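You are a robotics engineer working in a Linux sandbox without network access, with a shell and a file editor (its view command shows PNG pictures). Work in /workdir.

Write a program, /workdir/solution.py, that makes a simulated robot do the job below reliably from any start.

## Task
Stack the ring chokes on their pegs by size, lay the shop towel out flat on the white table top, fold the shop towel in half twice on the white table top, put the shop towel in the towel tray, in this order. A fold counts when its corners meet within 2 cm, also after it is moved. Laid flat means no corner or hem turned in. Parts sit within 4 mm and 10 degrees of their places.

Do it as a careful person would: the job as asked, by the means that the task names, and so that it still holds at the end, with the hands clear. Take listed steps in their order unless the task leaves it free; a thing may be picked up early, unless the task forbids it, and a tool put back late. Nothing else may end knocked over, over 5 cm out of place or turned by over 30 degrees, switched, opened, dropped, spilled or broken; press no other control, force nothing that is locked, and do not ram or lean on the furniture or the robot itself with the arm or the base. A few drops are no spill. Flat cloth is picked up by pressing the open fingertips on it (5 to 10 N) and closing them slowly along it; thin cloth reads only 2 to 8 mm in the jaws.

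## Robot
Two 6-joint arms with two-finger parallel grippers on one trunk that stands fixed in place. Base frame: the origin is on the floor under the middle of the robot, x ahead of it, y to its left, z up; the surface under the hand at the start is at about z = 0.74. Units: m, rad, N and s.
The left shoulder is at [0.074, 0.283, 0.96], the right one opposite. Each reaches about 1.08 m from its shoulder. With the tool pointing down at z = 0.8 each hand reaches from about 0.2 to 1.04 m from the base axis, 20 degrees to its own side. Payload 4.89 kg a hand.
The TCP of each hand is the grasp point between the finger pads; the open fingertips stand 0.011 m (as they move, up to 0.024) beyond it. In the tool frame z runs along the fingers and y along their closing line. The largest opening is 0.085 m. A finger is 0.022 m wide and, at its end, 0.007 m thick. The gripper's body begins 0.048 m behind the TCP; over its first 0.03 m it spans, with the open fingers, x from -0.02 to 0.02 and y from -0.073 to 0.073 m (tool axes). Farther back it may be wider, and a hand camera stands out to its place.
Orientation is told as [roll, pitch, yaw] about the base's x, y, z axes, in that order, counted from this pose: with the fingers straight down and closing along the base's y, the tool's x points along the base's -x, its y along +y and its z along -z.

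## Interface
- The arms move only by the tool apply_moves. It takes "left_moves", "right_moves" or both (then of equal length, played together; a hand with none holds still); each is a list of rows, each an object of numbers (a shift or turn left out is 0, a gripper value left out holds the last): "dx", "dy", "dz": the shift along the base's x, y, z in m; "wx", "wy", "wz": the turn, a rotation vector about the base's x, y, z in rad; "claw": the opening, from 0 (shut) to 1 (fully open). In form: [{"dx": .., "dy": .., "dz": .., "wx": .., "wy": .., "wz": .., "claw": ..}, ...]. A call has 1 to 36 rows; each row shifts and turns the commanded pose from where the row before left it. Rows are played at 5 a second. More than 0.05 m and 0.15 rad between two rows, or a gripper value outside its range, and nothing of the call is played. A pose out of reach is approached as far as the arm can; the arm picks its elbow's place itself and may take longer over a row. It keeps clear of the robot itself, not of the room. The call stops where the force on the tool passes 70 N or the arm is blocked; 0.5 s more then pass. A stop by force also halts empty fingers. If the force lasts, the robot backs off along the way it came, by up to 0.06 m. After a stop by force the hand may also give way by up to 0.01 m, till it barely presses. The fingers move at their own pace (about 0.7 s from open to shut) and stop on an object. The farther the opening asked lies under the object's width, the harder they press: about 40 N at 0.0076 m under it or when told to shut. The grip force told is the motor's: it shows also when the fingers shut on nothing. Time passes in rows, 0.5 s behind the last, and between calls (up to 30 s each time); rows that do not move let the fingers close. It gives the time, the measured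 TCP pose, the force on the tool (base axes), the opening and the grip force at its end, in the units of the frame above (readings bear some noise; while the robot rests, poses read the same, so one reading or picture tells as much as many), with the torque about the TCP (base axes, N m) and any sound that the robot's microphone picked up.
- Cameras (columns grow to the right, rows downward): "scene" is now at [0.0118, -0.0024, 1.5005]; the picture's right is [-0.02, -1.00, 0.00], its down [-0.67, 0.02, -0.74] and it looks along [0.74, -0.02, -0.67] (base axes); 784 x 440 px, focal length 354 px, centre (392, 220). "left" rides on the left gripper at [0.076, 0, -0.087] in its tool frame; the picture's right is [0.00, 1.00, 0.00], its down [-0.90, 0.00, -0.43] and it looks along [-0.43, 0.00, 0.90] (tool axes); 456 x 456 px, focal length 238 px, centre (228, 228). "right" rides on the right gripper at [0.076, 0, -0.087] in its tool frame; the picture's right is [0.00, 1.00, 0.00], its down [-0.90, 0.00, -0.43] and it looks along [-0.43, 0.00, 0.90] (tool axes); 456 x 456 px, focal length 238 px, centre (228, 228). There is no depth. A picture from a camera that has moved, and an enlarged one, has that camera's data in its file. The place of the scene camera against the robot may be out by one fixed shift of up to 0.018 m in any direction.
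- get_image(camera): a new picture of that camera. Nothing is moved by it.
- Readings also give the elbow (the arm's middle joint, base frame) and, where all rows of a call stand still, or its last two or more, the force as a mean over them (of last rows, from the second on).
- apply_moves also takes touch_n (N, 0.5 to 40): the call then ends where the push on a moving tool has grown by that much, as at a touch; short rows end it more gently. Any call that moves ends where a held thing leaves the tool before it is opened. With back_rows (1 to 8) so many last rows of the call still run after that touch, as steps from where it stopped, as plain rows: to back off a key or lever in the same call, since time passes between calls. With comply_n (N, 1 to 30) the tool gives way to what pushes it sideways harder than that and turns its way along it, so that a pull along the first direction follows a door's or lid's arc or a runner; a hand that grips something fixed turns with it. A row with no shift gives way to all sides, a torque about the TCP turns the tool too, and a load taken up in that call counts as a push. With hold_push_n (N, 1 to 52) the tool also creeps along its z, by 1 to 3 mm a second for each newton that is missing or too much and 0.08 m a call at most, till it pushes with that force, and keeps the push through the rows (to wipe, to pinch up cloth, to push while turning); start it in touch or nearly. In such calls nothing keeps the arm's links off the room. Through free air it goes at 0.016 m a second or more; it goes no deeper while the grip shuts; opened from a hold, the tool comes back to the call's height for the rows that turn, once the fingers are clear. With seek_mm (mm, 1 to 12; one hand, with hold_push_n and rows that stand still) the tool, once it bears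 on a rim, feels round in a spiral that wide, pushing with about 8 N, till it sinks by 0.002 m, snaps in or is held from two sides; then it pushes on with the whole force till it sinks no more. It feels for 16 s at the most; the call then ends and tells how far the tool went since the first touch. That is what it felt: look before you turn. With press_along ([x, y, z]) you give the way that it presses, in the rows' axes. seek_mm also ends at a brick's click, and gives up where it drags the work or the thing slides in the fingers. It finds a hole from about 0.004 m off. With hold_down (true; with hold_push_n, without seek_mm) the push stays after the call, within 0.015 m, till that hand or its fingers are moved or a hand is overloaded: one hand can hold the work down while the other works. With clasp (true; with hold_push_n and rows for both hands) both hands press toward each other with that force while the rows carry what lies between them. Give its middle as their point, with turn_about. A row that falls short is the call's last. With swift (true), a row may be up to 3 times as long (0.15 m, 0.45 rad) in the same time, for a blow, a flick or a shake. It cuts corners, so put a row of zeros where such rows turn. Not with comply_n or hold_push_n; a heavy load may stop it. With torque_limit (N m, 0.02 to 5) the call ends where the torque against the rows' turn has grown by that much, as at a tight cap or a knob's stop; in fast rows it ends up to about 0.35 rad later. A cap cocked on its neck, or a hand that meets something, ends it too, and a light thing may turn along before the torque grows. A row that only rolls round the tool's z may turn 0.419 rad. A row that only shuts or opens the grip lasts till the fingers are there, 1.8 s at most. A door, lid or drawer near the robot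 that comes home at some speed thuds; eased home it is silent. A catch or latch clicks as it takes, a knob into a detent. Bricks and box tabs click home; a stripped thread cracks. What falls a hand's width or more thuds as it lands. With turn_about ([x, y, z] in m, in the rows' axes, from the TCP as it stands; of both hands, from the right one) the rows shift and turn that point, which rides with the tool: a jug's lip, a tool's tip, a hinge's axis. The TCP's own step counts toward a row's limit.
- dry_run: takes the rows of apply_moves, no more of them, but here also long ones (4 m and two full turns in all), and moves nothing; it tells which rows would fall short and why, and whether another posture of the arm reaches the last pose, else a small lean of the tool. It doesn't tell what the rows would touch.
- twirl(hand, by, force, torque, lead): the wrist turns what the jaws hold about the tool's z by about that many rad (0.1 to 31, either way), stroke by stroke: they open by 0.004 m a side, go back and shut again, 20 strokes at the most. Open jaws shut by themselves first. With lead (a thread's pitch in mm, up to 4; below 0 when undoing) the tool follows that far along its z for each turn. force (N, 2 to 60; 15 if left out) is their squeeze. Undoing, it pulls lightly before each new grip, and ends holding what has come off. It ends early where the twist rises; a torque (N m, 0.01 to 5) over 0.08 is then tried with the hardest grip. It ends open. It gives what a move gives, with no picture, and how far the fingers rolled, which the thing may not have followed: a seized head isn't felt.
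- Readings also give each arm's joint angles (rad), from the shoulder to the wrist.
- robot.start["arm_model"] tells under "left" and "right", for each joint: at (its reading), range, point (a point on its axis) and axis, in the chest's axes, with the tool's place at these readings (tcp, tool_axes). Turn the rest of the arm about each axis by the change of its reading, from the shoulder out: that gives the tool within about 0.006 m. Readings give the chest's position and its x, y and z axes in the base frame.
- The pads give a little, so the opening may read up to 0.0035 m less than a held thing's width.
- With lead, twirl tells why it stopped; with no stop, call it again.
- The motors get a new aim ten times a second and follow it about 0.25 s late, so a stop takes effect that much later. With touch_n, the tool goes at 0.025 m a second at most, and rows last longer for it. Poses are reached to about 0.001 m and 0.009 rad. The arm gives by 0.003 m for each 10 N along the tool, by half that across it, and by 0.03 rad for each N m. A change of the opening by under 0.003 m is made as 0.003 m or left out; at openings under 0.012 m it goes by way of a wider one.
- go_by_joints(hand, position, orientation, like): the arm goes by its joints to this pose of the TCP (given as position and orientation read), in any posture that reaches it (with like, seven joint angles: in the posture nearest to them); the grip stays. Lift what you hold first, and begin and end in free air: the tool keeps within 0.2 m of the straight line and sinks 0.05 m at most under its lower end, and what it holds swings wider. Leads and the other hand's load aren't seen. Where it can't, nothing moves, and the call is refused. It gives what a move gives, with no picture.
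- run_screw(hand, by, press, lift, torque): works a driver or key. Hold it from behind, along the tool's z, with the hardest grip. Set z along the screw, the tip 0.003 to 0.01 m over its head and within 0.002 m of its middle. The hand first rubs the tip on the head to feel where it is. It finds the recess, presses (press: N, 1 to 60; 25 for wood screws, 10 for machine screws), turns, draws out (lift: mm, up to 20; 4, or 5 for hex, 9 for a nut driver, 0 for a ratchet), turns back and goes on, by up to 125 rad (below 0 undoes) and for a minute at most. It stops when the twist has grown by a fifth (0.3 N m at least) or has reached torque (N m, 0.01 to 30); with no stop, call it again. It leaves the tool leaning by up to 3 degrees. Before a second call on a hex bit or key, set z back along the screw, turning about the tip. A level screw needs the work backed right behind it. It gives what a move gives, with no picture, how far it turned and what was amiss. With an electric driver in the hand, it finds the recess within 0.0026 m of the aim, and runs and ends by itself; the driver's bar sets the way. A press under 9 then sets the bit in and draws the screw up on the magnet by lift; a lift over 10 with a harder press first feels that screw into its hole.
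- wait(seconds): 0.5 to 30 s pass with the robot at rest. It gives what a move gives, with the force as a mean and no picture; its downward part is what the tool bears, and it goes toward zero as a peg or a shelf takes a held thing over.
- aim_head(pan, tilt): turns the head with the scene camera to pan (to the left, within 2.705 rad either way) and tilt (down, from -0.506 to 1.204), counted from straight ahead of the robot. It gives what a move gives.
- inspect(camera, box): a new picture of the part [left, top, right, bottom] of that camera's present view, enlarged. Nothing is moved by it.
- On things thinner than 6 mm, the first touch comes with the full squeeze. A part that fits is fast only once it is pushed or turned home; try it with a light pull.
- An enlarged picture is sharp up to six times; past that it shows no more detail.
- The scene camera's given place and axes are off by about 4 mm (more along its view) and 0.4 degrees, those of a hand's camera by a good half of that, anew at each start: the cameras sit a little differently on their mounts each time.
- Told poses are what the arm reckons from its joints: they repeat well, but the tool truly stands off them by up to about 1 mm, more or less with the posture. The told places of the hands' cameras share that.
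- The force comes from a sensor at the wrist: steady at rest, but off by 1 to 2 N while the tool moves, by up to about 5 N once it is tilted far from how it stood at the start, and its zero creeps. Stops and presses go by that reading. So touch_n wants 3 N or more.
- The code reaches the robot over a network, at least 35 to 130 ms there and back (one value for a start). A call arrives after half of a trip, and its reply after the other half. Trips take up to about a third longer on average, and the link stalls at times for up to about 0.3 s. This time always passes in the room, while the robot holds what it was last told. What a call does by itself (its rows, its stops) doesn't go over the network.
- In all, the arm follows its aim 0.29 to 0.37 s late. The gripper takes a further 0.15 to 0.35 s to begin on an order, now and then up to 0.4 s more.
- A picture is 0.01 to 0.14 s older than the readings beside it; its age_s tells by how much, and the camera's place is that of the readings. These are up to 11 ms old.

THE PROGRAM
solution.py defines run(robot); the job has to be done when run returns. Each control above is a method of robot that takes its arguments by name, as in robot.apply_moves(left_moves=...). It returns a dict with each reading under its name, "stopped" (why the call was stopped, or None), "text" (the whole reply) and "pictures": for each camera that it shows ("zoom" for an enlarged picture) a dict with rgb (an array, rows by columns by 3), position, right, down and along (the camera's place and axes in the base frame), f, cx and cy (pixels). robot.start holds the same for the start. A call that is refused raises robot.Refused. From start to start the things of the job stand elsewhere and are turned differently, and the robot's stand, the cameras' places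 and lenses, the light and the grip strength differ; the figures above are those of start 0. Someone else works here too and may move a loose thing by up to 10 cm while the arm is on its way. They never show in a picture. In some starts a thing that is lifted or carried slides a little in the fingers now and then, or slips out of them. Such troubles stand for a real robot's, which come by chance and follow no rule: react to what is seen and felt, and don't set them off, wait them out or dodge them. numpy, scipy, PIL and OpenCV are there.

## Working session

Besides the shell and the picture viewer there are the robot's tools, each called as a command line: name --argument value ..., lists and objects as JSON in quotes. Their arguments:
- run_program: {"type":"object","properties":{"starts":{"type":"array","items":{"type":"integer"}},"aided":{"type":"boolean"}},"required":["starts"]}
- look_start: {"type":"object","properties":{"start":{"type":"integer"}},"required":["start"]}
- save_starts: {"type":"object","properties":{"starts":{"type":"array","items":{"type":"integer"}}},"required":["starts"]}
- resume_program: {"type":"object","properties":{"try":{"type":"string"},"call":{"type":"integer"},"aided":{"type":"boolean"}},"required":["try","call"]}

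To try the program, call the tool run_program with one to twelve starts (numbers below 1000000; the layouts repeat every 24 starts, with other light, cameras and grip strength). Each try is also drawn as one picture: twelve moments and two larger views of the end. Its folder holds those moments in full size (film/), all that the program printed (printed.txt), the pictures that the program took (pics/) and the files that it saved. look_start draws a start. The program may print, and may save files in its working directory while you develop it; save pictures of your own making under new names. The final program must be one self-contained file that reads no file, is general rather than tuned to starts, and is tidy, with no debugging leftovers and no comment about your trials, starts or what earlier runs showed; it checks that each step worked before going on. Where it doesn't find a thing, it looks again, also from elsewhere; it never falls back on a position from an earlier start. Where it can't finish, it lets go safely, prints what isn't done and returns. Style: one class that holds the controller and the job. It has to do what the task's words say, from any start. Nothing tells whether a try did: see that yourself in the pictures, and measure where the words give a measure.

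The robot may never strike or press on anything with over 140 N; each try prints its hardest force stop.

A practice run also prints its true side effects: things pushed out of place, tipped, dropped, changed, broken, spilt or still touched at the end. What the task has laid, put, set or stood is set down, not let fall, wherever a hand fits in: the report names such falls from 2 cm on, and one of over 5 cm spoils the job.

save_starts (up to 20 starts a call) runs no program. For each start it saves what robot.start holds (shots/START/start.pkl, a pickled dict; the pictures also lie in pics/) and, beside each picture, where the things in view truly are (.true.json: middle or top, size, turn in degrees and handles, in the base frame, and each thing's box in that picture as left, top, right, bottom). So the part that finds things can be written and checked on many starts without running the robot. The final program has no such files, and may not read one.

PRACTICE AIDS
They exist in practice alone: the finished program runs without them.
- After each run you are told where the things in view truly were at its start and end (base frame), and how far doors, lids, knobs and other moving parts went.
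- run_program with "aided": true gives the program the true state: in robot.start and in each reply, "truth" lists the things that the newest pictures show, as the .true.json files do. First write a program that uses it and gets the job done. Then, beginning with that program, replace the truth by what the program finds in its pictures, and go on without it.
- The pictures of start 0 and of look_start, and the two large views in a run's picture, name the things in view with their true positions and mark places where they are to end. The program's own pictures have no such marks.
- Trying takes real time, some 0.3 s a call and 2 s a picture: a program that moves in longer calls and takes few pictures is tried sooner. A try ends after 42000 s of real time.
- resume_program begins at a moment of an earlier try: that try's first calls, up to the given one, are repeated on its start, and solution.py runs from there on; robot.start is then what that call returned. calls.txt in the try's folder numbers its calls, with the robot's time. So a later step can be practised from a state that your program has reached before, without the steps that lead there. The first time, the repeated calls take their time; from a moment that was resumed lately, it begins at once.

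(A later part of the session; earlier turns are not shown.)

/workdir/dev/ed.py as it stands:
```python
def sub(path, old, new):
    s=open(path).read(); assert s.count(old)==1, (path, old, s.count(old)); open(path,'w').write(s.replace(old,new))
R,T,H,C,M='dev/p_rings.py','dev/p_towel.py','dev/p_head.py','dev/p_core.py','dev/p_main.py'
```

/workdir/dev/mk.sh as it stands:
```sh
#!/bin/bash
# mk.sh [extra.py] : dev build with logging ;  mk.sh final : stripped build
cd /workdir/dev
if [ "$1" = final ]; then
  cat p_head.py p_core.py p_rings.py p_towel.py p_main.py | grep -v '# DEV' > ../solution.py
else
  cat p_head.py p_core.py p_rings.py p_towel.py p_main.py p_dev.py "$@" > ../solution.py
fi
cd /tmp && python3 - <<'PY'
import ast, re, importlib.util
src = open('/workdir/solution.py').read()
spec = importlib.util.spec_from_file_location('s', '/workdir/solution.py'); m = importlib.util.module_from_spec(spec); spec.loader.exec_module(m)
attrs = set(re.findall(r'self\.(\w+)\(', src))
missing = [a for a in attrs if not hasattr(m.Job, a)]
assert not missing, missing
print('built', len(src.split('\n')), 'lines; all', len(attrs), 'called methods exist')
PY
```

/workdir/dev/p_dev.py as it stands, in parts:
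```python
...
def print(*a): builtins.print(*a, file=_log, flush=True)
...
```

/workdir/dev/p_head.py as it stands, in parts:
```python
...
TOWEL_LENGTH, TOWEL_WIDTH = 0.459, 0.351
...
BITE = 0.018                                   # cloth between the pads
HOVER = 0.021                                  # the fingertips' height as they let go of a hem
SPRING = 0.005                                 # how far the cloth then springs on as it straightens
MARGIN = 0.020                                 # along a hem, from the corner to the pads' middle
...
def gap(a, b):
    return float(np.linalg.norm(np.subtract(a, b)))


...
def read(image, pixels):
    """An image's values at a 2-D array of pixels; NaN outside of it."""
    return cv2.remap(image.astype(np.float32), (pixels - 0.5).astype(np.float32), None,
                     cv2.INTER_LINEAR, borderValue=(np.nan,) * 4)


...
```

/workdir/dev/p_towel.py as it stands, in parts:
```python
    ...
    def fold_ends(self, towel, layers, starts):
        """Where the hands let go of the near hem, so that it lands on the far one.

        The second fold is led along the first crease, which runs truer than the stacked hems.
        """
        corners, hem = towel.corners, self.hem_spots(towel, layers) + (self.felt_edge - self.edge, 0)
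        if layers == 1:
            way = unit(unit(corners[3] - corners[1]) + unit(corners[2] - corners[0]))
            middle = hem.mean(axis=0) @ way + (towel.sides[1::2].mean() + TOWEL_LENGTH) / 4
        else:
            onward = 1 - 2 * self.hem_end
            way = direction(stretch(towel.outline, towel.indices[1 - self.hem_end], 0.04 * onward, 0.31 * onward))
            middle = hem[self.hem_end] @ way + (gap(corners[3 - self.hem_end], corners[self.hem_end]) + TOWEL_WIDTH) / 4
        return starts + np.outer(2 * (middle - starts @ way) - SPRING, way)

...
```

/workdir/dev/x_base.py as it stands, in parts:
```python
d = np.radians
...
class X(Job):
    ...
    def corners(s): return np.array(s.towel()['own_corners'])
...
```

```bash
cd /workdir; cat > dev/f3.py <<'EOF'
import sys,re,glob,numpy as np
np.set_printoptions(linewidth=200,precision=2,suppress=True)
def C(l): return np.array(eval(l.split()[-1]))
def tips(l): return np.array([eval(t) for t in re.findall(r'w[\d.]+ (\[.*?\])',l)])
def nums(l): return np.array([float(v) for v in re.search(r'\[(.*?)\]',l).group(1).split()])
R2=[];R1=[]
for run in sys.argv[1:]:
  for f in sorted(glob.glob(f'runs/{run}_start*/log.txt'),key=lambda f:int(re.search(r'start(\d+)',f).group(1))):
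    L=open(f).read().split('\n'); n=int(re.search(r'start(\d+)',f).group(1))
    I=[i for i,l in enumerate(L) if l.startswith('  plan')]
    if len(I)<2: continue
    i=I[-1]; e=[l for l in L[:i] if l.startswith('  ends')][-1]; c0=C(e); P=nums(L[i]); ov=next(l for l in L[i:] if l.startswith('  over')); E=tips(ov); T=tips(L[i-1]); c3=C(next(l for l in L[i:] if l.startswith('  folded')))
    S=P[4:12].reshape(4,2); m=np.argsort(c0[:,0])[:2]; st=np.argsort(c0[:,0])[2:]
    res=c3[m,:2].mean(0)-c3[st,:2].mean(0)
    way=(E[0,:2]-T[0,:2]); way=way/np.linalg.norm(way)
    ideal=(E[0,:2]-res)@way
    R2.append([n,ideal-S[3]@way,(nums(e)[:2]+(P[12],0)-T[0,:2])@way,(S[3]-S[0])@way,res@way,P[12],(S[0]-T[0,:2])@way])
    i=I[0]; e=[l for l in L[:i] if l.startswith('  ends')][-1]; c0=C(e); P=nums(L[i]); ov=next(l for l in L[i:] if l.startswith('  over')); E=tips(ov); T=tips(L[i-1]); c3=C(next(l for l in L[i:] if l.startswith('  folded')))
    S=P[4:12].reshape(4,2); res=(c3[[3,0],:2]-c3[[2,1],:2]).mean(0)
    way=(E[:,:2]-T[:,:2]).mean(0); way=way/np.linalg.norm(way)
    ideal=(E[:,:2].mean(0)-res)@way
    R1.append([n,ideal-S[2:].mean(0)@way,(nums(e).reshape(2,2).mean(0)+(P[12],0)-T[:,:2].mean(0))@way,(S[2:].mean(0)-S[:2].mean(0))@way,res@way,P[12],(S[:2].mean(0)-T[:,:2].mean(0))@way])
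for R in (R1,R2):
    R=np.array(R); print('start ideal-far hem-tip len res felt-edge corner-tip'); print(R); print(R.mean(0),R.std(0))
    for cols in ([2],[3],[2,3],[5],[2,3,5]):
        A=np.c_[np.ones(len(R)),R[:,cols]-R[:,cols].mean(0)]; k=np.linalg.lstsq(A,R[:,1],rcond=None)[0]; print(cols,k,(R[:,1]-A@k).std())
EOF
python3 dev/f3.py 027 030
```

```text
start ideal-far hem-tip len res felt-edge corner-tip
[[  0.   -26.46 -18.49 463.78  -2.18  -0.   -17.48]
 [  1.   -31.93 -18.48 460.33   4.25  -2.   -14.49]
 [  9.   -28.94 -20.99 460.4   -0.29   1.   -18.49]
 [ 17.   -32.43 -18.98 462.87   7.22   2.   -20.49]
 [ 34.   -34.43 -20.49 462.79   7.28   0.   -20.48]
 [ 36.   -30.92 -18.49 460.36   5.21   0.   -16.98]
 [ 37.   -25.44 -19.49 461.86  -3.71  -1.   -16.49]
 [ 46.   -23.44 -20.99 458.83  -6.74   1.   -16.51]
 [100.   -24.9  -19.49 463.28  -2.24   2.   -19.01]
 [107.   -26.   -17.48 461.3    0.82  -1.   -15.47]
 [110.   -28.92 -19.99 459.82   0.76  -0.   -17.51]
 [112.   -38.32 -21.49 464.19   9.24   0.   -21.99]
 [115.   -30.41 -20.97 461.88   0.7    0.   -17.98]
 [116.   -39.9  -20.48 465.66  10.84   0.   -20.5 ]
 [117.   -34.95 -18.51 463.73   5.82  -1.   -16.  ]
 [119.   -30.9  -18.48 460.36   3.71  -0.   -16.49]
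 [127.   -32.91 -20.52 461.3    5.26   1.   -19.51]
 [133.   -26.91 -19.01 459.85  -0.24  -1.   -15.51]
 [135.   -30.45 -20.51 461.96   0.69  -0.   -18.47]
 [138.   -31.38 -20.98 463.35   4.68   2.   -22.99]]
[ 80.45 -30.5  -19.72 461.9    2.55   0.15 -18.14] [49.28  4.23  1.14  1.73  4.42  1.06  2.24]
[2] [-30.5    1.01] 4.07705138758992
[3] [-30.5   -1.42] 3.4452419271811947
[2, 3] [-30.5    0.71  -1.35] 3.351255087057427
[5] [-30.5    0.26] 4.225082091110575
[2, 3, 5] [-30.5    1.22  -1.44   1.26] 3.1341625504546378
start ideal-far hem-tip len res felt-edge corner-tip
[[  0.   -37.42 -20.96 363.55   8.25  -0.   -22.86]
 [  1.   -35.27 -24.92 362.08   1.49  -2.   -23.28]
 [  9.   -37.92 -24.97 366.34   1.92   1.   -25.98]
 [ 17.   -34.81 -21.93 366.07   3.06   2.   -24.3 ]
 [ 34.   -35.03 -24.9  364.23   0.12   0.   -24.13]
 [ 36.   -36.82 -22.95 365.72   3.4    0.   -23.58]
 [ 37.   -38.85 -24.86 362.79   5.34  -1.   -25.48]
 [ 46.   -34.33 -26.96 366.44   0.26   1.   -30.95]
 [100.   -37.45 -23.91 366.44   3.29   2.   -26.86]
 [107.   -38.08 -22.96 363.66   4.74  -1.   -23.85]
 [110.   -36.33 -22.02 363.49   3.27  -0.   -23.11]
 [112.   -35.77 -29.94 367.85  -9.82   0.   -28.64]
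 [115.   -37.25 -21.98 365.38   4.34   0.   -23.24]
 [116.   -32.84 -25.01 367.22   0.03   0.   -29.82]
 [117.   -36.91 -21.87 365.21   2.92  -1.   -22.44]
 [119.   -37.19 -24.02 363.81   1.76  -0.   -24.96]
 [127.   -35.06 -22.97 364.74   2.68   1.   -24.99]
 [133.   -37.38 -22.02 364.59   5.2   -1.   -24.05]
 [135.   -35.05 -24.97 362.6   -1.2   -0.   -23.98]
 [138.   -38.   -21.94 367.64   5.72   2.   -27.09]]
[ 80.45 -36.39 -23.8  364.99   2.34   0.15 -25.18] [49.28  1.5   2.07  1.67  3.56  1.06  2.32]
[2] [-36.39  -0.26] 1.4060519109121228
[3] [-36.39   0.15] 1.483012515536396
[2, 3] [-36.39  -0.24   0.07] 1.4009506183658735
[5] [-36.39   0.14] 1.4966034699519328
[2, 3, 5] [-36.39  -0.26   0.     0.16] 1.3949827398972807
```

```bash
cd /workdir; cat > dev/f4.py <<'EOF'
import sys,re,glob,numpy as np
np.set_printoptions(linewidth=200,precision=1,suppress=True)
def C(l): return np.array(eval(l.split()[-1]))
def mg(c): return np.linalg.norm(c[:,None]-c[None],axis=-1).max()
R=[]
for run in sys.argv[1:]:
  for f in sorted(glob.glob(f'runs/{run}_start*/log.txt'),key=lambda f:int(re.search(r'start(\d+)',f).group(1))):
    L=open(f).read().split('\n'); n=int(re.search(r'start(\d+)',f).group(1))
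    I=[i for i,l in enumerate(L) if l.startswith('  plan')]
    if len(I)<2 or not any(l.startswith('END') for l in L): continue
    i=I[-1]; c0=C([l for l in L[:i] if l.startswith('  ends')][-1]); c3=C(next(l for l in L[i:] if l.startswith('  folded'))); c4=C(next(l for l in L if l.startswith('END')))
    m=np.argsort(c0[:,0])[:2]; st=np.argsort(c0[:,0])[2:]
    a=c3[m].mean(0)-c3[st].mean(0); b=(c4[m].mean(0)-c4[st].mean(0))*(-1,-1,1)
    best=min(np.arange(-15,15.1,1),key=lambda s:mg(c4-np.outer(np.isin(range(4),m),(s,0,0))))
    R.append([a[0],b[0],b[0]-a[0],best,a[0]+best])
    print(n,'fold',a,round(mg(c3),1),'end',b,round(mg(c4),1),'best shift',best,'->',round(mg(c4-np.outer(np.isin(range(4),m),(best,0,0))),1), (c4-c4.mean(0))[np.r_[st,m],:2].tolist())
print(np.mean(R,0),np.std(R,0))
EOF
python3 dev/f4.py 027 030
```

```text
0 fold [ 8.5 -4.   3. ] 13.6 end [ 7.5 -9.5  3. ] 15.2 best shift -4.0 -> 13.3 [[7.75, -3.75], [-0.25, -5.75], [-5.25, 2.25], [-2.25, 7.25]]
1 fold [1. 6. 4.] 13.1 end [0.5 4.  4.5] 11.4 best shift -5.0 -> 11.4 [[4.75, 5.5], [-4.25, -1.5], [0.75, -2.5], [-1.25, -1.5]]
9 fold [ 2.  -1.5  4. ] 10.8 end [-0.  -2.5  4. ] 10.2 best shift 0.0 -> 10.2 [[5.0, -0.25], [-5.0, -2.25], [-2.0, -1.25], [2.0, 3.75]]
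17 fold [2.5 7.  3. ] 15.5 end [1.5 6.  3.5] 14.8 best shift -7.0 -> 14.8 [[7.25, 6.5], [-5.75, -0.5], [0.25, -3.5], [-1.75, -2.5]]
34 fold [-0.5  7.   4. ] 14.9 end [-1.5  1.5  3.5] 13.0 best shift -4.0 -> 13.0 [[4.25, 4.75], [-5.75, -3.25], [2.25, -0.25], [-0.75, -1.25]]
36 fold [3. 6. 5.] 14.0 end [0.5 4.  5. ] 14.0 best shift -4.0 -> 14.0 [[6.75, 4.5], [-6.25, -0.5], [1.75, -2.5], [-2.25, -1.5]]
37 fold [ 5.5 -2.   3. ] 11.5 end [ 5.  -2.5  3. ] 11.2 best shift -3.0 -> 8.8 [[6.0, 0.25], [-1.0, -2.75], [-4.0, -2.75], [-1.0, 5.25]]
46 fold [ 0.5 -4.5  3.5] 10.9 end [ 0.5 -7.   3.5] 11.8 best shift -1.0 -> 11.7 [[5.25, -5.0], [-4.75, -2.0], [-2.75, 1.0], [2.25, 6.0]]
100 fold [ 3.5 -4.   3. ] 10.8 end [ 0.5 -5.   3. ] 10.1 best shift 0.0 -> 10.1 [[5.25, -2.0], [-4.75, -3.0], [-2.75, 1.0], [2.25, 4.0]]
107 fold [ 5.  -4.5  3.5] 12.2 end [ 3.  -6.   3.5] 11.4 best shift 1.0 -> 11.2 [[5.0, 0.0], [-2.0, -6.0], [-3.0, 1.0], [0.0, 5.0]]
110 fold [ 3.5 -5.   4.5] 10.9 end [-0.5 -5.5  5. ] 10.8 best shift 1.0 -> 10.5 [[4.75, -1.25], [-5.25, -4.25], [-0.25, 1.75], [0.75, 3.75]]
112 fold [-10.    2.5   4. ] 16.4 end [-14.    2.5   4. ] 20.2 best shift 5.0 -> 15.6 [[-1.5, 6.75], [-12.5, -4.25], [6.5, 0.75], [7.5, -3.25]]
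115 fold [ 4.5 -4.   3.5] 11.2 end [ 1.  -4.5  4. ] 10.2 best shift -1.0 -> 10.2 [[5.5, -1.25], [-4.5, -3.25], [-1.5, 0.75], [0.5, 3.75]]
116 fold [0.  0.5 5. ] 18.4 end [-3.5  0.5  4.5] 17.0 best shift -6.0 -> 17.0 [[2.25, 7.75], [-5.75, -7.25], [1.25, 1.75], [2.25, -2.25]]
117 fold [ 3. -1.  4.] 13.5 end [-0.  -3.   4.5] 12.6 best shift -4.0 -> 12.6 [[5.5, 1.5], [-5.5, -4.5], [-0.5, 2.5], [0.5, 0.5]]
119 fold [ 2.  -4.5  3.5] 12.2 end [-0.  -6.   3.5] 11.7 best shift -2.0 -> 11.7 [[5.5, -1.0], [-5.5, -5.0], [-0.5, 3.0], [0.5, 3.0]]
127 fold [ 3.  -6.5  4. ] 12.8 end [ 1.  -7.5  4. ] 12.1 best shift 1.0 -> 11.9 [[5.5, -1.25], [-4.5, -6.25], [-1.5, 4.75], [0.5, 2.75]]
133 fold [ 5.5 -6.   3.5] 12.2 end [ 3.5 -7.5  3.5] 11.9 best shift -1.0 -> 11.9 [[6.25, -2.25], [-2.75, -5.25], [-3.75, 1.75], [0.25, 5.75]]
135 fold [-1.  -4.   4.5] 11.2 end [-3.  -4.5  5.5] 13.0 best shift 5.0 -> 10.2 [[3.0, -0.25], [-6.0, -4.25], [0.0, 0.75], [3.0, 3.75]]
138 fold [ 6.  -6.5  4. ] 14.5 end [ 2. -7.  4.] 13.6 best shift -4.0 -> 13.6 [[7.5, -1.5], [-5.5, -5.5], [-2.5, 4.5], [0.5, 2.5]]
[ 2.4  0.2 -2.2 -1.6  0.7] [3.7 4.1 1.2 3.2 3.7]
```

```bash
cd /workdir; cat >> dev/f3.py <<'EOF'
R=np.array(R1)
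for a,b in ((1,0),(1,-.5),(1,-1),(0,-1),(0,0),(0,-.5)):
    r=R[:,1]-a*R[:,2]-b*(R[:,3]-459); print(a,b,r.mean().round(1),r.std().round(2),np.round(r-r.mean()).astype(int))
R=np.array(R2)
for cap in (20,21,22,23,24):
    r=R[:,1]-np.maximum(R[:,2],-cap); print(cap,r.mean().round(1),r.std().round(2),np.round(r-r.mean()).astype(int))
EOF
python3 dev/f3.py 027 030 | tail -11; cat dev/v27.py
```

```text
1 0 -10.8 4.08 [ 3 -3  3 -3 -3 -2  5  8  5  2  2 -6  1 -9 -6 -2 -2  3  1  0]
1 -0.5 -9.3 3.66 [ 4 -3  2 -2 -3 -2  5  7  6  2  1 -5  1 -7 -5 -2 -2  2  1  1]
1 -1 -7.9 3.41 [ 5 -4  1 -2 -2 -3  5  5  7  2  0 -4  1 -5 -4 -3 -2  1  1  2]
0 -1 -27.6 3.52 [ 6 -3  0 -1 -3 -2  5  4  7  4  0 -6  0 -6 -3 -2 -3  2  0  1]
0 0 -30.5 4.23 [ 4 -1  2 -2 -4  0  5  7  6  4  2 -8  0 -9 -4  0 -2  4  0 -1]
0 -0.5 -29.0 3.8 [ 5 -2  1 -1 -3 -1  5  6  6  4  1 -7  0 -8 -4 -1 -3  3  0  0]
20 -16.4 1.5 [-1  1 -2  2  1  0 -2  2 -1 -2  0  1 -1  4 -1 -1  1 -1  1 -2]
21 -15.4 1.5 [-1  1 -2  2  1  0 -2  2 -1 -2  0  1 -1  4 -1 -1  1 -1  1 -2]
22 -14.5 1.56 [-2  1 -1  2  1  0 -2  2 -1 -2  0  1 -1  4 -1 -1  1 -1  1 -2]
23 -13.8 1.75 [-3  2 -1  1  2  0 -2  2 -1 -1  0  1 -1  4 -1  0  2 -2  2 -2]
24 -13.3 2.04 [-3  2 -1  0  2 -1 -2  3  0 -2 -1  2 -2  4 -2  0  1 -2  2 -3]
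def variant(job):
    global TRAY_LEAN, TRAY_PULL, ARCH
    n = start_no(job); k = (0, 1, 9, 17, 10, 12, 13, 14, 18, 19, 22, 23).index(n)
    TRAY_LEAN = ((.7, .7), (.45, .45), (.3, .85))[k % 3]; TRAY_PULL = (.02, .04)[k // 3 % 2]; f = (1, .955)[k % 2]
    ARCH = tuple((p * f, r * f, l) for p, r, l in ARCH[:-2]) + ARCH[-2:]
    print('variant', n, TRAY_LEAN, TRAY_PULL, f)
```

```bash
cd /workdir; cp dev/p_towel.py dev/old_towel_q7.py; cp dev/p_head.py dev/old_head_r30.py; PYTHONPATH=dev python3 - <<'EOF'
from ed import *
sub(T, '''        The second fold is led along the first crease, which runs truer than the stacked hems.
        """''', '''        The second fold is led along the first crease, which runs truer than the stacked hems;
        these droop over the table's edge and then seem to stand out farther than they do.
        """''')
sub(T, '''            middle = hem[self.hem_end] @ way + (gap(corners[3 - self.hem_end], corners[self.hem_end]) + TOWEL_WIDTH) / 4
        return starts + np.outer(2 * (middle - starts @ way) - SPRING, way)''',
'''            near = max(hem[self.hem_end] @ way, starts[self.hem_end] @ way - BITE - 0.004)
            middle = (near + corners[3 - self.hem_end] @ way) / 2
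        return starts + np.outer(2 * (middle - starts @ way) - SPRING[layers], way)''')
sub(H, '''SPRING = 0.005                                 # how far the cloth then springs on as it straightens''',
'''SPRING = {1: 0.0085, 2: 0.0125}                # how far the cloth then springs on as it straightens''')
EOF
cat dev/p_rings.py
```

```text
    # ---------------------------------------------------------------- finding chokes and pegs

    @staticmethod
    def choke_outline(pic, centre, size):
        """The pixels of the outer outline of a level choke."""
        tube = CHOKE_HEIGHT[size] / 2
        out = np.c_[heading(np.linspace(0, 2 * np.pi, 48, endpoint=False)).T, np.zeros(48)]
        core = centre + (CHOKE_RADIUS[size] - tube) * out
        sight = core - pic.position
        slope = np.arctan2((sight * out).sum(axis=1), -sight[:, 2])
        return project(pic, core + tube * (np.cos(slope)[:, None] * out + np.outer(np.sin(slope), [0, 0, 1])))

    def fit_choke(self, pic, centre, size, search=0.006):
        """Shift a level choke till its outline lies on the edge of its colour in a picture."""
        centre = np.array(centre, float)
        scale = pic.f / ((centre - pic.position) @ pic.axes[2])
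        tinted = morph(pic.colours[..., 0] + pic.colours[..., 1] > 0.34, cv2.MORPH_CLOSE, max(1, 0.0012 * scale))
        for reach in np.maximum((search, search / 2, 0.002), 2.5 / scale):
            outline = self.choke_outline(pic, centre, size)
            normals = (np.roll(outline, 1, axis=0) - np.roll(outline, -1, axis=0))[:, ::-1] * (1, -1)
            normals /= np.linalg.norm(normals, axis=1, keepdims=True)
            normals *= np.sign((normals[0] * (outline[0] - outline.mean(axis=0))).sum())
            steps = np.linspace(-reach, reach, 25) * scale
            profile = read(tinted, outline[:, None] + normals[:, None] * steps[:, None])
            profile = np.maximum.accumulate(profile[:, ::-1], axis=1)
            good = (profile[:, 0] < 0.2) & (profile[:, -1] > 0.8)
            if good.sum() < 10:
                return SimpleNamespace(centre=centre, size=size, quality=0.0)
            offsets = (profile[good].mean(axis=1) - 0.5) * 2 * reach
            slopes = [((self.choke_outline(pic, centre + 1e-4 * axis, size) - outline) * normals).sum(axis=1)
                      for axis in np.eye(3)[:2]]
            design = np.c_[np.transpose(slopes)[good] / (1e-4 * scale), np.ones(good.sum())]
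            weights = np.ones(len(offsets))
            for _ in range(5):
                change = np.linalg.lstsq(np.vstack([design * weights[:, None], np.eye(3) * 0.3]),
                                         np.r_[offsets * weights, 0, 0, 0], rcond=None)[0]
                weights = 1 / np.hypot(1, (offsets - design @ change) / 0.0005)
            centre[:2] += change[:2]
        fitting = np.abs(offsets - design @ change) < max(0.0008, 0.7 / scale)
        return SimpleNamespace(centre=centre, size=size, swell=change[2],
                               quality=fitting.sum() / len(outline) * (abs(change[2]) < 0.0022))

    def find_chokes(self, pic, view):
        """The chokes that lie loose in a top view. One that is partly hidden has a low quality."""
        copper = morph(morph(is_copper(view.colours), cv2.MORPH_CLOSE, 0.003 / view.cell),
                       cv2.MORPH_OPEN, 0.002 / view.cell)
        depth = ndimage.distance_transform_edt(ndimage.binary_fill_holes(copper)) * view.cell
        chokes = []
        while depth.max() > 0.0055:
            spot = view.xy[np.unravel_index(ndimage.gaussian_filter(depth, 1).argmax(), depth.shape)]
            fits = [self.fit_choke(pic, np.r_[spot, self.table_z + height / 2], size)
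                    for size, height in enumerate(CHOKE_HEIGHT)]
            choke = max(fits, key=lambda fit: fit.quality)
            if choke.quality < 0.3:
                choke.centre[:2] = spot
            depth[np.linalg.norm(view.xy - spot, axis=-1) < CHOKE_RADIUS[choke.size] + 0.008] = 0
            if not self.on_peg(pic, choke.centre):
                chokes.append(choke)
        return chokes

    def on_peg(self, pic, point):
        """Whether a point of a picture is in line with one of the pegs."""
        heights = np.linspace(self.table_z + BOARD_THICKNESS, self.table_z + 0.075, 12)
        line = on_level(pic, project(pic, point), heights[:, None])[:, :2]
        return any(np.linalg.norm(line - peg.xy, axis=1).min() < CHOKE_RADIUS[size]
                   for size, peg in enumerate(self.pegs or []))

    def calibrate(self, scene_pic):
        """Correct the places of the head's and the left hand's camera from their pictures of the same chokes."""
        chokes = [choke for choke in self.find_chokes(scene_pic, self.overview) if choke.quality > 0.4]
        if len(chokes) < 3:
            return
        spots = np.array([choke.centre for choke in chokes])
        middle = spots[:, :2].mean(axis=0)
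        pics = [scene_pic]
        for shift, height, yaw in CALIBRATION_VIEWS:
            goal = self.within_reach("left", np.r_[middle + shift, self.table_z + height, yaw, 0, 0])
            self.travel({"left": goal}, opening=FULL_OPENING)
            pics.append(self.look("left", spots))
        sightings = []
        for number, pic in enumerate(pics):
            view = self.table_view(pic, middle, 0.3, self.table_z + 0.008, 0.0015)
            for found in self.find_chokes(pic, view):
                index = np.linalg.norm(spots - found.centre, axis=1).argmin()
                if found.quality > 0.6 and found.size == chokes[index].size and gap(found.centre, spots[index]) < 0.04:
                    sightings.append((number, project(pic, found.centre), index))
        # Unknown are the mounts of both cameras, the arm's small error in each view and the chokes' places.
        spread = np.repeat((0.009, 0.006, 0.002, 0.004, 0.0005, 0.05), (3, 3, 3, 3, 3 * len(CALIBRATION_VIEWS), 2 * len(spots)))

        def misfit(scaled):
            scene, left, arm, shifts = np.split(scaled * spread, (6, 12, -2 * len(spots)))
            mounts = [scene] + [left + np.r_[error, 0, 0, 0] for error in arm.reshape(-1, 3)]
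            lenses = [self.mounted(pic.told, mount) for pic, mount in zip(pics, mounts)]
            places = spots[:, :2] + shifts.reshape(-1, 2)
            errors = [on_level(lenses[number], pixel, spots[index, 2])[:2] - places[index] for number, pixel, index in sightings]
            return np.r_[scaled, np.ravel(errors) / 0.00045]

        solved = optimize.least_squares(misfit, np.zeros(len(spread)), loss="soft_l1").x * spread
        self.mount.update(scene=solved[:6], left=solved[6:12])
        print("calibrated", len(sightings), np.bincount([s[0] for s in sightings]), np.round(solved[:12] * 1000, 1))  # DEV

    def find_board(self, pic):
        """The peg board's middle and rough pegs, from the tips that stand out against the table."""
        view = self.table_view(pic, self.table.mean(axis=0), np.ptp(self.table, axis=0) / 2,
                               self.table_z + BOARD_THICKNESS, 0.001)
        parts = blobs(morph(is_wood(view.colours), cv2.MORPH_CLOSE, 2), 8000)
        if not parts:
            return None
        wood = ndimage.binary_fill_holes(parts[0])
        body = morph(wood, cv2.MORPH_OPEN, 18)
        corners = cv2.boxPoints(cv2.minAreaRect(view.xy[body].astype(np.float32))).astype(float)
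        along = unit(max(corners[1] - corners[0], corners[2] - corners[1], key=np.linalg.norm))
        across = left_of(along) * np.sign(left_of(along) @ (corners[0] - pic.position[:2]))
        middle = corners.mean(axis=0)
        tips = wood & ((view.xy - middle) @ across > ((corners - middle) @ across).max() + 0.002)
        sight = middle - pic.position[:2]
        middle = middle + across * BOARD_THICKNESS / 2 * (sight @ across) / (pic.position[2] - self.table_z)
        pegs = []
        for tip in blobs(tips, 15)[:3]:
            sight = unit(view.xy[tip].mean(axis=0) - pic.position[:2])
            xy = pic.position[:2] + sight * ((middle - pic.position[:2]) @ across) / (sight @ across)
            pegs.append(SimpleNamespace(xy=xy, radius=np.ptp(view.xy[tip] @ left_of(sight)) / 2, count=0))
        if len(pegs) < 3:
            return None
        half = np.abs((corners - middle) @ np.transpose([across, left_of(across)])).mean(axis=0)
        return SimpleNamespace(middle=middle, across=across, half=half), sorted(pegs, key=lambda peg: peg.radius)

    def sight_peg(self, pic, peg):
        """A peg's tip against the table: the upright plane it stands in, its radius and its top."""
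        sight, cell = unit(peg.xy - pic.position[:2]), 0.00025
        sides, heights = np.arange(-140, 141) * cell, self.table_z + np.arange(120, 420) * cell
        points = np.zeros((len(heights), len(sides), 3))
        points[..., :2], points[..., 2] = peg.xy + np.outer(sides, left_of(sight)), heights[:, None]
        colours = read(pic.colours, project(pic, points))
        wood, bare = colours[..., 1] > 0.16, is_table(colours, 0.1)
        runs, _ = ndimage.label(wood, [[0, 0, 0], [1, 1, 1], [0, 0, 0]])
        slices = np.array([(heights[row.start], sides[run].mean(), (run.stop - run.start) * cell / 2)
                           for row, run in ndimage.find_objects(runs)
                           if 8 < run.stop - run.start < 110 and 12 <= run.start and run.stop < len(sides) - 12
                           and bare[row, run.start - 12:run.start - 8].all() and bare[row, run.stop + 8:run.stop + 12].all()
                           and abs(sides[run].mean()) < 0.02 and not is_copper(colours[row, run]).all()])
        if len(slices) < 24:
            return None
        slices = slices[np.abs(slices[:, 1] - np.median(slices[:, 1])) < 0.002]
        end = slices[:, 0].max(initial=0)
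        slices = slices[slices[:, 0] > end - 0.025]
        if len(slices) < 24:
            return None
        radius = np.percentile(slices[:, 2], 70)
        side = np.median(slices[np.abs(slices[:, 2] - radius) < 0.001, 1])
        if not bare[np.abs(heights - end - 0.003).argmin(), np.abs(sides - side).argmin()]:
            return None
        xy = peg.xy + side * left_of(sight)
        top = end - radius * (pic.position[2] - end) / gap(xy, pic.position[:2])
        return SimpleNamespace(normal=left_of(sight), xy=xy, radius=radius, top=top)

    def find_pegs(self):
        """Find the board from afar, then each peg from several sides; the thinnest comes first."""
        found = self.find_board(self.survey())
        if found:
            found = self.find_board(self.look_around("scene", found[0].middle, 0.16)) or found
        for y in np.linspace(self.table[1, 1] - 0.2, self.table[0, 1] + 0.2, 4):
            if not found:
                hand = "left" if y > -0.1 else "right"
                self.park()
                self.travel({hand: pose_at((self.table[0, 0] + 0.1, y, self.table_z + 0.2), 0, (0.4, 0))})
                found = self.find_board(self.look_around(hand, (self.table[:, 0].mean(), y), 0.3))
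        if not found:
            raise RuntimeError("the peg board was not found")
        self.park(["right"])
        self.board, pegs = found
        for peg in pegs:
            self.measure_peg(peg)
        self.pegs = sorted(pegs, key=lambda peg: peg.radius)

    def measure_peg(self, peg):
        pics = []
        for angle in (0.6, 0.0, -0.6, -0.3, 0.3, 0.8, -0.8):
            yaw = bearing(self.board.across) + angle
            pose = np.r_[peg.xy - 0.075 * heading(yaw), self.table_z + 0.14, yaw, 0.6 * heading(yaw)]
            self.travel({"left": pose}, opening=FULL_OPENING)
            pics.append(self.look_around("left", peg.xy, 0.05, self.table_z + 0.05))
            if len(pics) >= 3 and self.place_peg(peg, pics):
                return
        raise RuntimeError("the pegs could not be measured")

    def place_peg(self, peg, pics):
        for _ in range(2):
            seen = [sighting for sighting in (self.sight_peg(pic, peg) for pic in pics) if sighting]
            normals = np.array([sighting.normal for sighting in seen])
            if len(seen) < 3 or np.linalg.svd(normals)[1].min() < 0.4:
                return False
            offsets = np.array([sighting.normal @ sighting.xy for sighting in seen])
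            peg.xy = np.linalg.lstsq(normals, offsets, rcond=None)[0]
            peg.radius = np.median([sighting.radius for sighting in seen])
            peg.top = np.median([sighting.top for sighting in seen])
        return np.median(np.abs(normals @ peg.xy - offsets)) < 0.001

    # ---------------------------------------------------------------- stacking

    def room_for_fingers(self, choke, yaw, others, from_cloth):
        """The least gap between the hand, open around a choke, and what stands near it."""
        def spots(widths, depths):
            return np.array([choke.centre[:2] + side * width * left_of(heading(yaw)) + depth * heading(yaw)
                             for side in (-1, 1) for width in widths for depth in depths])

        tips = spots(CHOKE_RADIUS[choke.size] + np.array([0.002, 0.009, 0.017]), (-0.011, 0, 0.011))
        body = np.vstack([spots((0, 0.035, 0.073), (-0.02, 0.02)), spots((0.02,), (-0.06, -0.09))])
        over_board = (tips - self.board.middle) @ np.transpose([self.board.across, left_of(self.board.across)])
        gaps = [(np.abs(over_board) - self.board.half).max(axis=1).min(),
                cell_values(self.overview, from_cloth, tips).min()]
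        gaps += [np.linalg.norm(tips - other.centre[:2], axis=1).min() - CHOKE_RADIUS[other.size] for other in others]
        gaps += [np.linalg.norm(body - peg.xy, axis=1).min() - (CHOKE_RADIUS[size] if peg.count else peg.radius)
                 for size, peg in enumerate(self.pegs)]
        return min(gaps)

    def grasp_pose(self, centre, size, yaw):
        """The pose whose pads shut on a choke's middle, leaned about the closing line if it is far."""
        beyond = tip_length(2 * CHOKE_RADIUS[size]) - CHOKE_HEIGHT[size] / 2 + 0.0015
        away = heading(yaw) * np.sign(heading(yaw) @ self.outward("left", centre))
        for angle in np.arange(0, 0.8, 0.04):
            pose = pose_at(centre, yaw, angle * away, beyond - 0.011 * np.tan(angle))
            if self.spare_reach("left", pose + (0, 0, 0.03, 0, 0, 0)) > 0.002:
                return pose
        return None

    def plan_grasp(self, choke, others):
        """The best way to take a choke, with the room that it leaves the fingers."""
        from_cloth = ndimage.distance_transform_edt(~cloth_mask(self.overview)) * self.overview.cell - 0.004
        plans = []
        for yaw in np.radians(np.arange(-120, 121, 10)):
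            pose = self.grasp_pose(choke.centre, choke.size, yaw)
            if pose is not None:
                room = self.room_for_fingers(choke, yaw, others, from_cloth)
                cost = 0.02 * np.hypot(*pose[4:]) + 0.0005 * abs(yaw - np.pi / 2) - min(room, 0.012)
                plans.append(SimpleNamespace(choke=choke, pose=pose, room=room, cost=cost))
        return min(plans, key=lambda plan: plan.cost, default=None)

    def pick_choke(self, plan):
        """Look at a choke from close by and take it; returns its middle in the hand's axes, or None."""
        size, centre = plan.choke.size, plan.choke.centre
        width = 2 * CHOKE_RADIUS[size]
        self.travel({"left": self.within_reach("left", plan.pose + (0, 0, 0.085, 0, 0, 0))},
                    opening=width + np.clip(2 * plan.room + 0.004, 0.008, 0.016), height=0.085)
        seen = self.fit_choke(self.look_around("left", centre, 0.05), centre, size, search=0.008)
        print("  hover", np.round((seen.centre - centre) * 1000, 1), round(seen.quality, 2), self.vs_truth(seen.centre))  # DEV
        if seen.quality < 0.35:
            return None
        pose = plan.pose + np.r_[seen.centre - centre, 0, 0, 0]
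        self.move({"left": [pose + (0, 0, 0.028, 0, 0, 0)]})
        self.settle_at("left", pose + (0, 0, 0.028, 0, 0, 0))
        self.move({"left": [pose]}, step=0.005, touch_n=5)
        if self.pose("left")[2] > pose[2] + 0.003:
            print("  blocked", self.pose("left") - pose)  # DEV
            return None
        self.grip(["left"], 0)
        pose = self.pose("left")
        print("  width", self.opening("left"), self.now["left_grasp_force"], np.round((pose - plan.pose)[:3] * 1000, 1))  # DEV
        if abs(self.opening("left") - width) > 0.004:
            self.grip(["left"], width + 0.012)
            return None
        return turn_of(pose).inv().apply(seen.centre - pose[:3]) * (1, 0, 1)

    def holds_choke(self, size):
        return abs(self.opening("left") - 2 * CHOKE_RADIUS[size]) < 0.005

    @staticmethod
    def carrying(grasp, held, centre, yaw):
        """The pose with another yaw that has a held choke level at some place."""
        pose = np.r_[centre, yaw, Rotation.from_rotvec([0, 0, yaw - grasp[3]]).apply(np.r_[grasp[4:], 0])[:2]]
        pose[:3] -= turn_of(pose).apply(held)
        return pose

    def set_choke_down(self, size, grasp, held):
        """Put a held choke on a free spot of the table, to be taken anew."""
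        spot = self.free_spot("left", self.board.middle - 0.16 * self.board.across, 0.06)
        self.travel({"left": self.carrying(grasp, held, np.r_[spot, self.table_z + 0.04], grasp[3])})
        self.move({"left": [self.shifted("left", (0, 0, -0.05))]}, step=0.005, touch_n=4)
        self.grip(["left"], 2 * CHOKE_RADIUS[size] + 0.014)

    def thread_choke(self, size, over, held):
        """Lower a held choke from over its peg onto the stack; tells whether it came to rest there."""
        peg, height, off_hand = self.pegs[size], CHOKE_HEIGHT[size], turn_of(over).apply(held)[2]
        seat = self.table_z + BOARD_THICKNESS + (peg.count + 0.5) * height - off_hand
        for attempt in range(3):
            if attempt:
                self.play({"left": [{}, {}]}, hold_push_n=6, seek_mm=4, press_along=DOWN)
                print("  seek", self.now["text"].split(chr(10))[0][:250], self.now["stopped"], self.pose("left")[2] - seat)  # DEV
            if self.pose("left")[2] > seat + 0.001:
                self.move({"left": [self.shifted("left", (0, 0, seat - 0.004 - self.pose("left")[2]))]},
                          step=0.005, touch_n=4)
            print("  thread", np.round((self.pose("left")[2] - seat) * 1000, 1), self.force("left"), np.round((self.pose("left") - over)[:2] * 1000, 1))  # DEV
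            if not self.holds_choke(size):
                return False
            z = self.pose("left")[2]
            if z < seat + 0.003 or attempt and z + off_hand < peg.top - 0.003:
                peg.xy = peg.xy + np.clip((self.pose("left") - over)[:2] / 2, -0.001, 0.001)
                peg.count += 1 + max(0, round((z - seat) / height))
                return True
        return False

    def stack_choke(self, plan):
        """Take one choke to its peg; tells whether it is on."""
        size, peg = plan.choke.size, self.pegs[plan.choke.size]
        held = self.pick_choke(plan)
        if held is None:
            return False
        grasp = self.pose("left")
        clear = max(other.top for other in self.pegs) + CHOKE_HEIGHT[size] / 2 + 0.008
        yaws = bearing(self.board.across) + np.array([-1, 1]) * np.pi / 2
        yaw = min(yaws, key=lambda yaw: abs(yaw - grasp[3]))
        before = np.r_[peg.xy - 0.11 * self.board.across, clear]
        self.travel({"left": self.carrying(grasp, held, before, yaw)}, height=0.08)
        if not self.holds_choke(size):
            print("  LOST")  # DEV
            return False
        over = self.carrying(grasp, held, np.r_[peg.xy, clear], yaw)
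        if self.spare_reach("left", over) < 0 or np.hypot(*grasp[4:]) > 0.35:
            self.set_choke_down(size, grasp, held)
            return False
        self.move({"left": [over, over - (0, 0, clear - peg.top - CHOKE_HEIGHT[size] / 2 - 0.004, 0, 0, 0)]}, rest=2)
        self.settle_at("left", np.r_[over[:2], self.pose("left")[2], over[3:]])
        threaded = self.thread_choke(size, over, held)
        if threaded:
            self.grip(["left"], 2 * CHOKE_RADIUS[size] + 0.012)
        self.move({"left": [np.r_[self.pose("left")[:2], over[2:]]]})
        if not threaded and self.holds_choke(size):
            self.set_choke_down(size, grasp, held)
        return threaded

    def slide(self, spot, shift, above=0.0):
        """Press shut fingertips on what lies at a spot, if it is so high, and slide it along."""
        yaw = (bearing(shift) + np.pi) % np.pi - np.pi / 2
        poses = {hand: self.within_reach(hand, pose_at(np.r_[spot, self.table_z + 0.04], yaw)) for hand in HANDS}
        hand = min(HANDS, key=lambda hand: np.inf if poses[hand] is None else np.hypot(*poses[hand][4:]))
        self.park([other for other in HANDS if other != hand])
        self.travel({hand: poses[hand]}, opening=0)
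        self.move({hand: [self.shifted(hand, (0, 0, -0.045))]}, step=0.004, touch_n=4)
        if self.tip(hand)[2] > self.table_z + above - 0.002:
            self.move({hand: [self.shifted(hand, np.r_[shift, 0])]}, step=0.006, hold_push_n=4, press_along=DOWN)

    def free_choke(self, choke):
        """Draw the towel off a choke that it crowds, or slide a hemmed-in choke into the open."""
        view, spot = self.overview, choke.centre[:2]
        distance = np.linalg.norm(view.xy - spot, axis=-1)
        cloth = cloth_mask(view)
        print("free", spot)  # DEV
        if (cloth & (distance < CHOKE_RADIUS[choke.size] + 0.015)).any():
            depth = ndimage.distance_transform_edt(cloth) * (distance < 0.065)
            on_cloth = view.xy[np.unravel_index(depth.argmax(), depth.shape)]
            self.slide(on_cloth, 0.06 * unit(on_cloth - spot))
            return
        own = (distance < CHOKE_RADIUS[choke.size] + 0.012) & morph(is_copper(view.colours), cv2.MORPH_DILATE, 3)
        room = ndimage.distance_transform_edt(morph(is_table(view.colours, 0.1) | own, cv2.MORPH_CLOSE, 2))
        way = max(heading(np.arange(0, 2 * np.pi, np.pi / 8)).T,
                  key=lambda way: cell_values(view, room, spot + np.outer((0.015, 0.03, 0.05), way)).sum())
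        self.slide(spot, 0.05 * way, above=0.008)

    def loose_chokes(self):
        """The chokes off the pegs, as the head sees them or else a hand that looks behind the stacks."""
        chokes = self.find_chokes(self.survey(), self.overview)
        if chokes:
            return chokes
        behind = self.board.middle + 0.08 * self.board.across
        self.travel({"left": self.within_reach("left", np.r_[behind, self.table_z + 0.2, 0, 0, 0])},
                    opening=FULL_OPENING)
        pic = self.look_around("left", behind, 0.16)
        return self.find_chokes(pic, self.table_view(pic, behind, 0.16, self.table_z + 0.008, 0.002))

    def stack_chokes(self):
        """Stack loose chokes till no more are seen; tells whether none went missing on the way.

        Those that the stacks would hide go first.
        """
        known = 0
        for _ in range(16):
            chokes, stacked = self.loose_chokes(), sum(peg.count for peg in self.pegs)
            known = max(known, stacked + sum(choke.quality > 0.4 for choke in chokes))
            print("survey", [(c.size, round(c.quality, 2), self.vs_truth(c.centre)) for c in chokes])  # DEV
            if not chokes:
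                return 0 < known == stacked
            while chokes:
                plans = [self.plan_grasp(choke, [other for other in chokes if other is not choke])
                         for choke in chokes if choke.quality > 0.4]
                plans = [plan for plan in plans if plan and plan.room > 0]
                if not plans:
                    self.free_choke(chokes[0])
                    break
                plan = min(plans, key=lambda plan: plan.cost - 0.05 * plan.pose[:2] @ self.board.across)
                chokes = [choke for choke in chokes if choke is not plan.choke]
                print("choke", plan.choke.size, np.round(plan.pose, 3), round(plan.room, 3), self.now["t"])  # DEV
                if not self.stack_choke(plan):
                    break
        raise RuntimeError("not all ring chokes are on their pegs")
```

```bash
cd /workdir; cd dev; bash mk.sh >/dev/null; timeout 500 python3 t10.py 2>&1 | tail -15; cd ..; bash dev/mk.sh final; grep -n "DEV\|truth\|print(" solution.py; python3 -m pyflakes solution.py 2>&1 | head; awk 'length>130' solution.py | wc -l
```

```text
  tray [ 795. -535.  151.  130.    0.] 
  tray [ 795. -215.  151.  130.    0.] 
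  ends [614. 164. 610. -25.] 
  press l:[654, 163, 745] yaw-1.58 lean[0. 0.] r:[650, -26, 745] yaw1.56 lean[ 0. -0.] [np.float64(0.0), np.float64(0.0)]
  slid l:[604, 164, 745] yaw-1.56 lean[0. 0.] r:[604, -25, 745] yaw1.58 lean[ 0. -0.] None
  ends [568. 164. 564. -25.] 
   take l:[588, 164, 746] yaw-1.57 lean[0.95 0.  ] r:[588, -25, 746] yaw1.57 lean[ 0.95 -0.  ]
   hang l:[911, -119, 966] yaw-1.57 lean[0.57 0.  ] r:[911, -311, 965] yaw1.57 lean[ 0.3 -0. ]
   in l:[738, -119, 766] yaw-1.57 lean[0.75 0.  ] r:[738, -311, 766] yaw1.57 lean[ 0.75 -0.  ]
  within [-56. -15.]
  folded [-0.  2. -1.  2.] 1.038 [1. 1. 1. 1.] 0  
  tray [ 795. -215.  151.  130.    0.] 
  tray [ 795. -535.  151.  130.    0.] 
True
366.80000000000007
built 1355 lines; all 89 called methods exist
1344:            print(f"Stopped, as {trouble}.")
1348:                print(f"The hands could not be drawn back, as {trouble}.")
1350:        print(f"Not done: {'; '.join(undone)}." if undone else "The job is done.")
python3.13: No module named pyflakes
2
```

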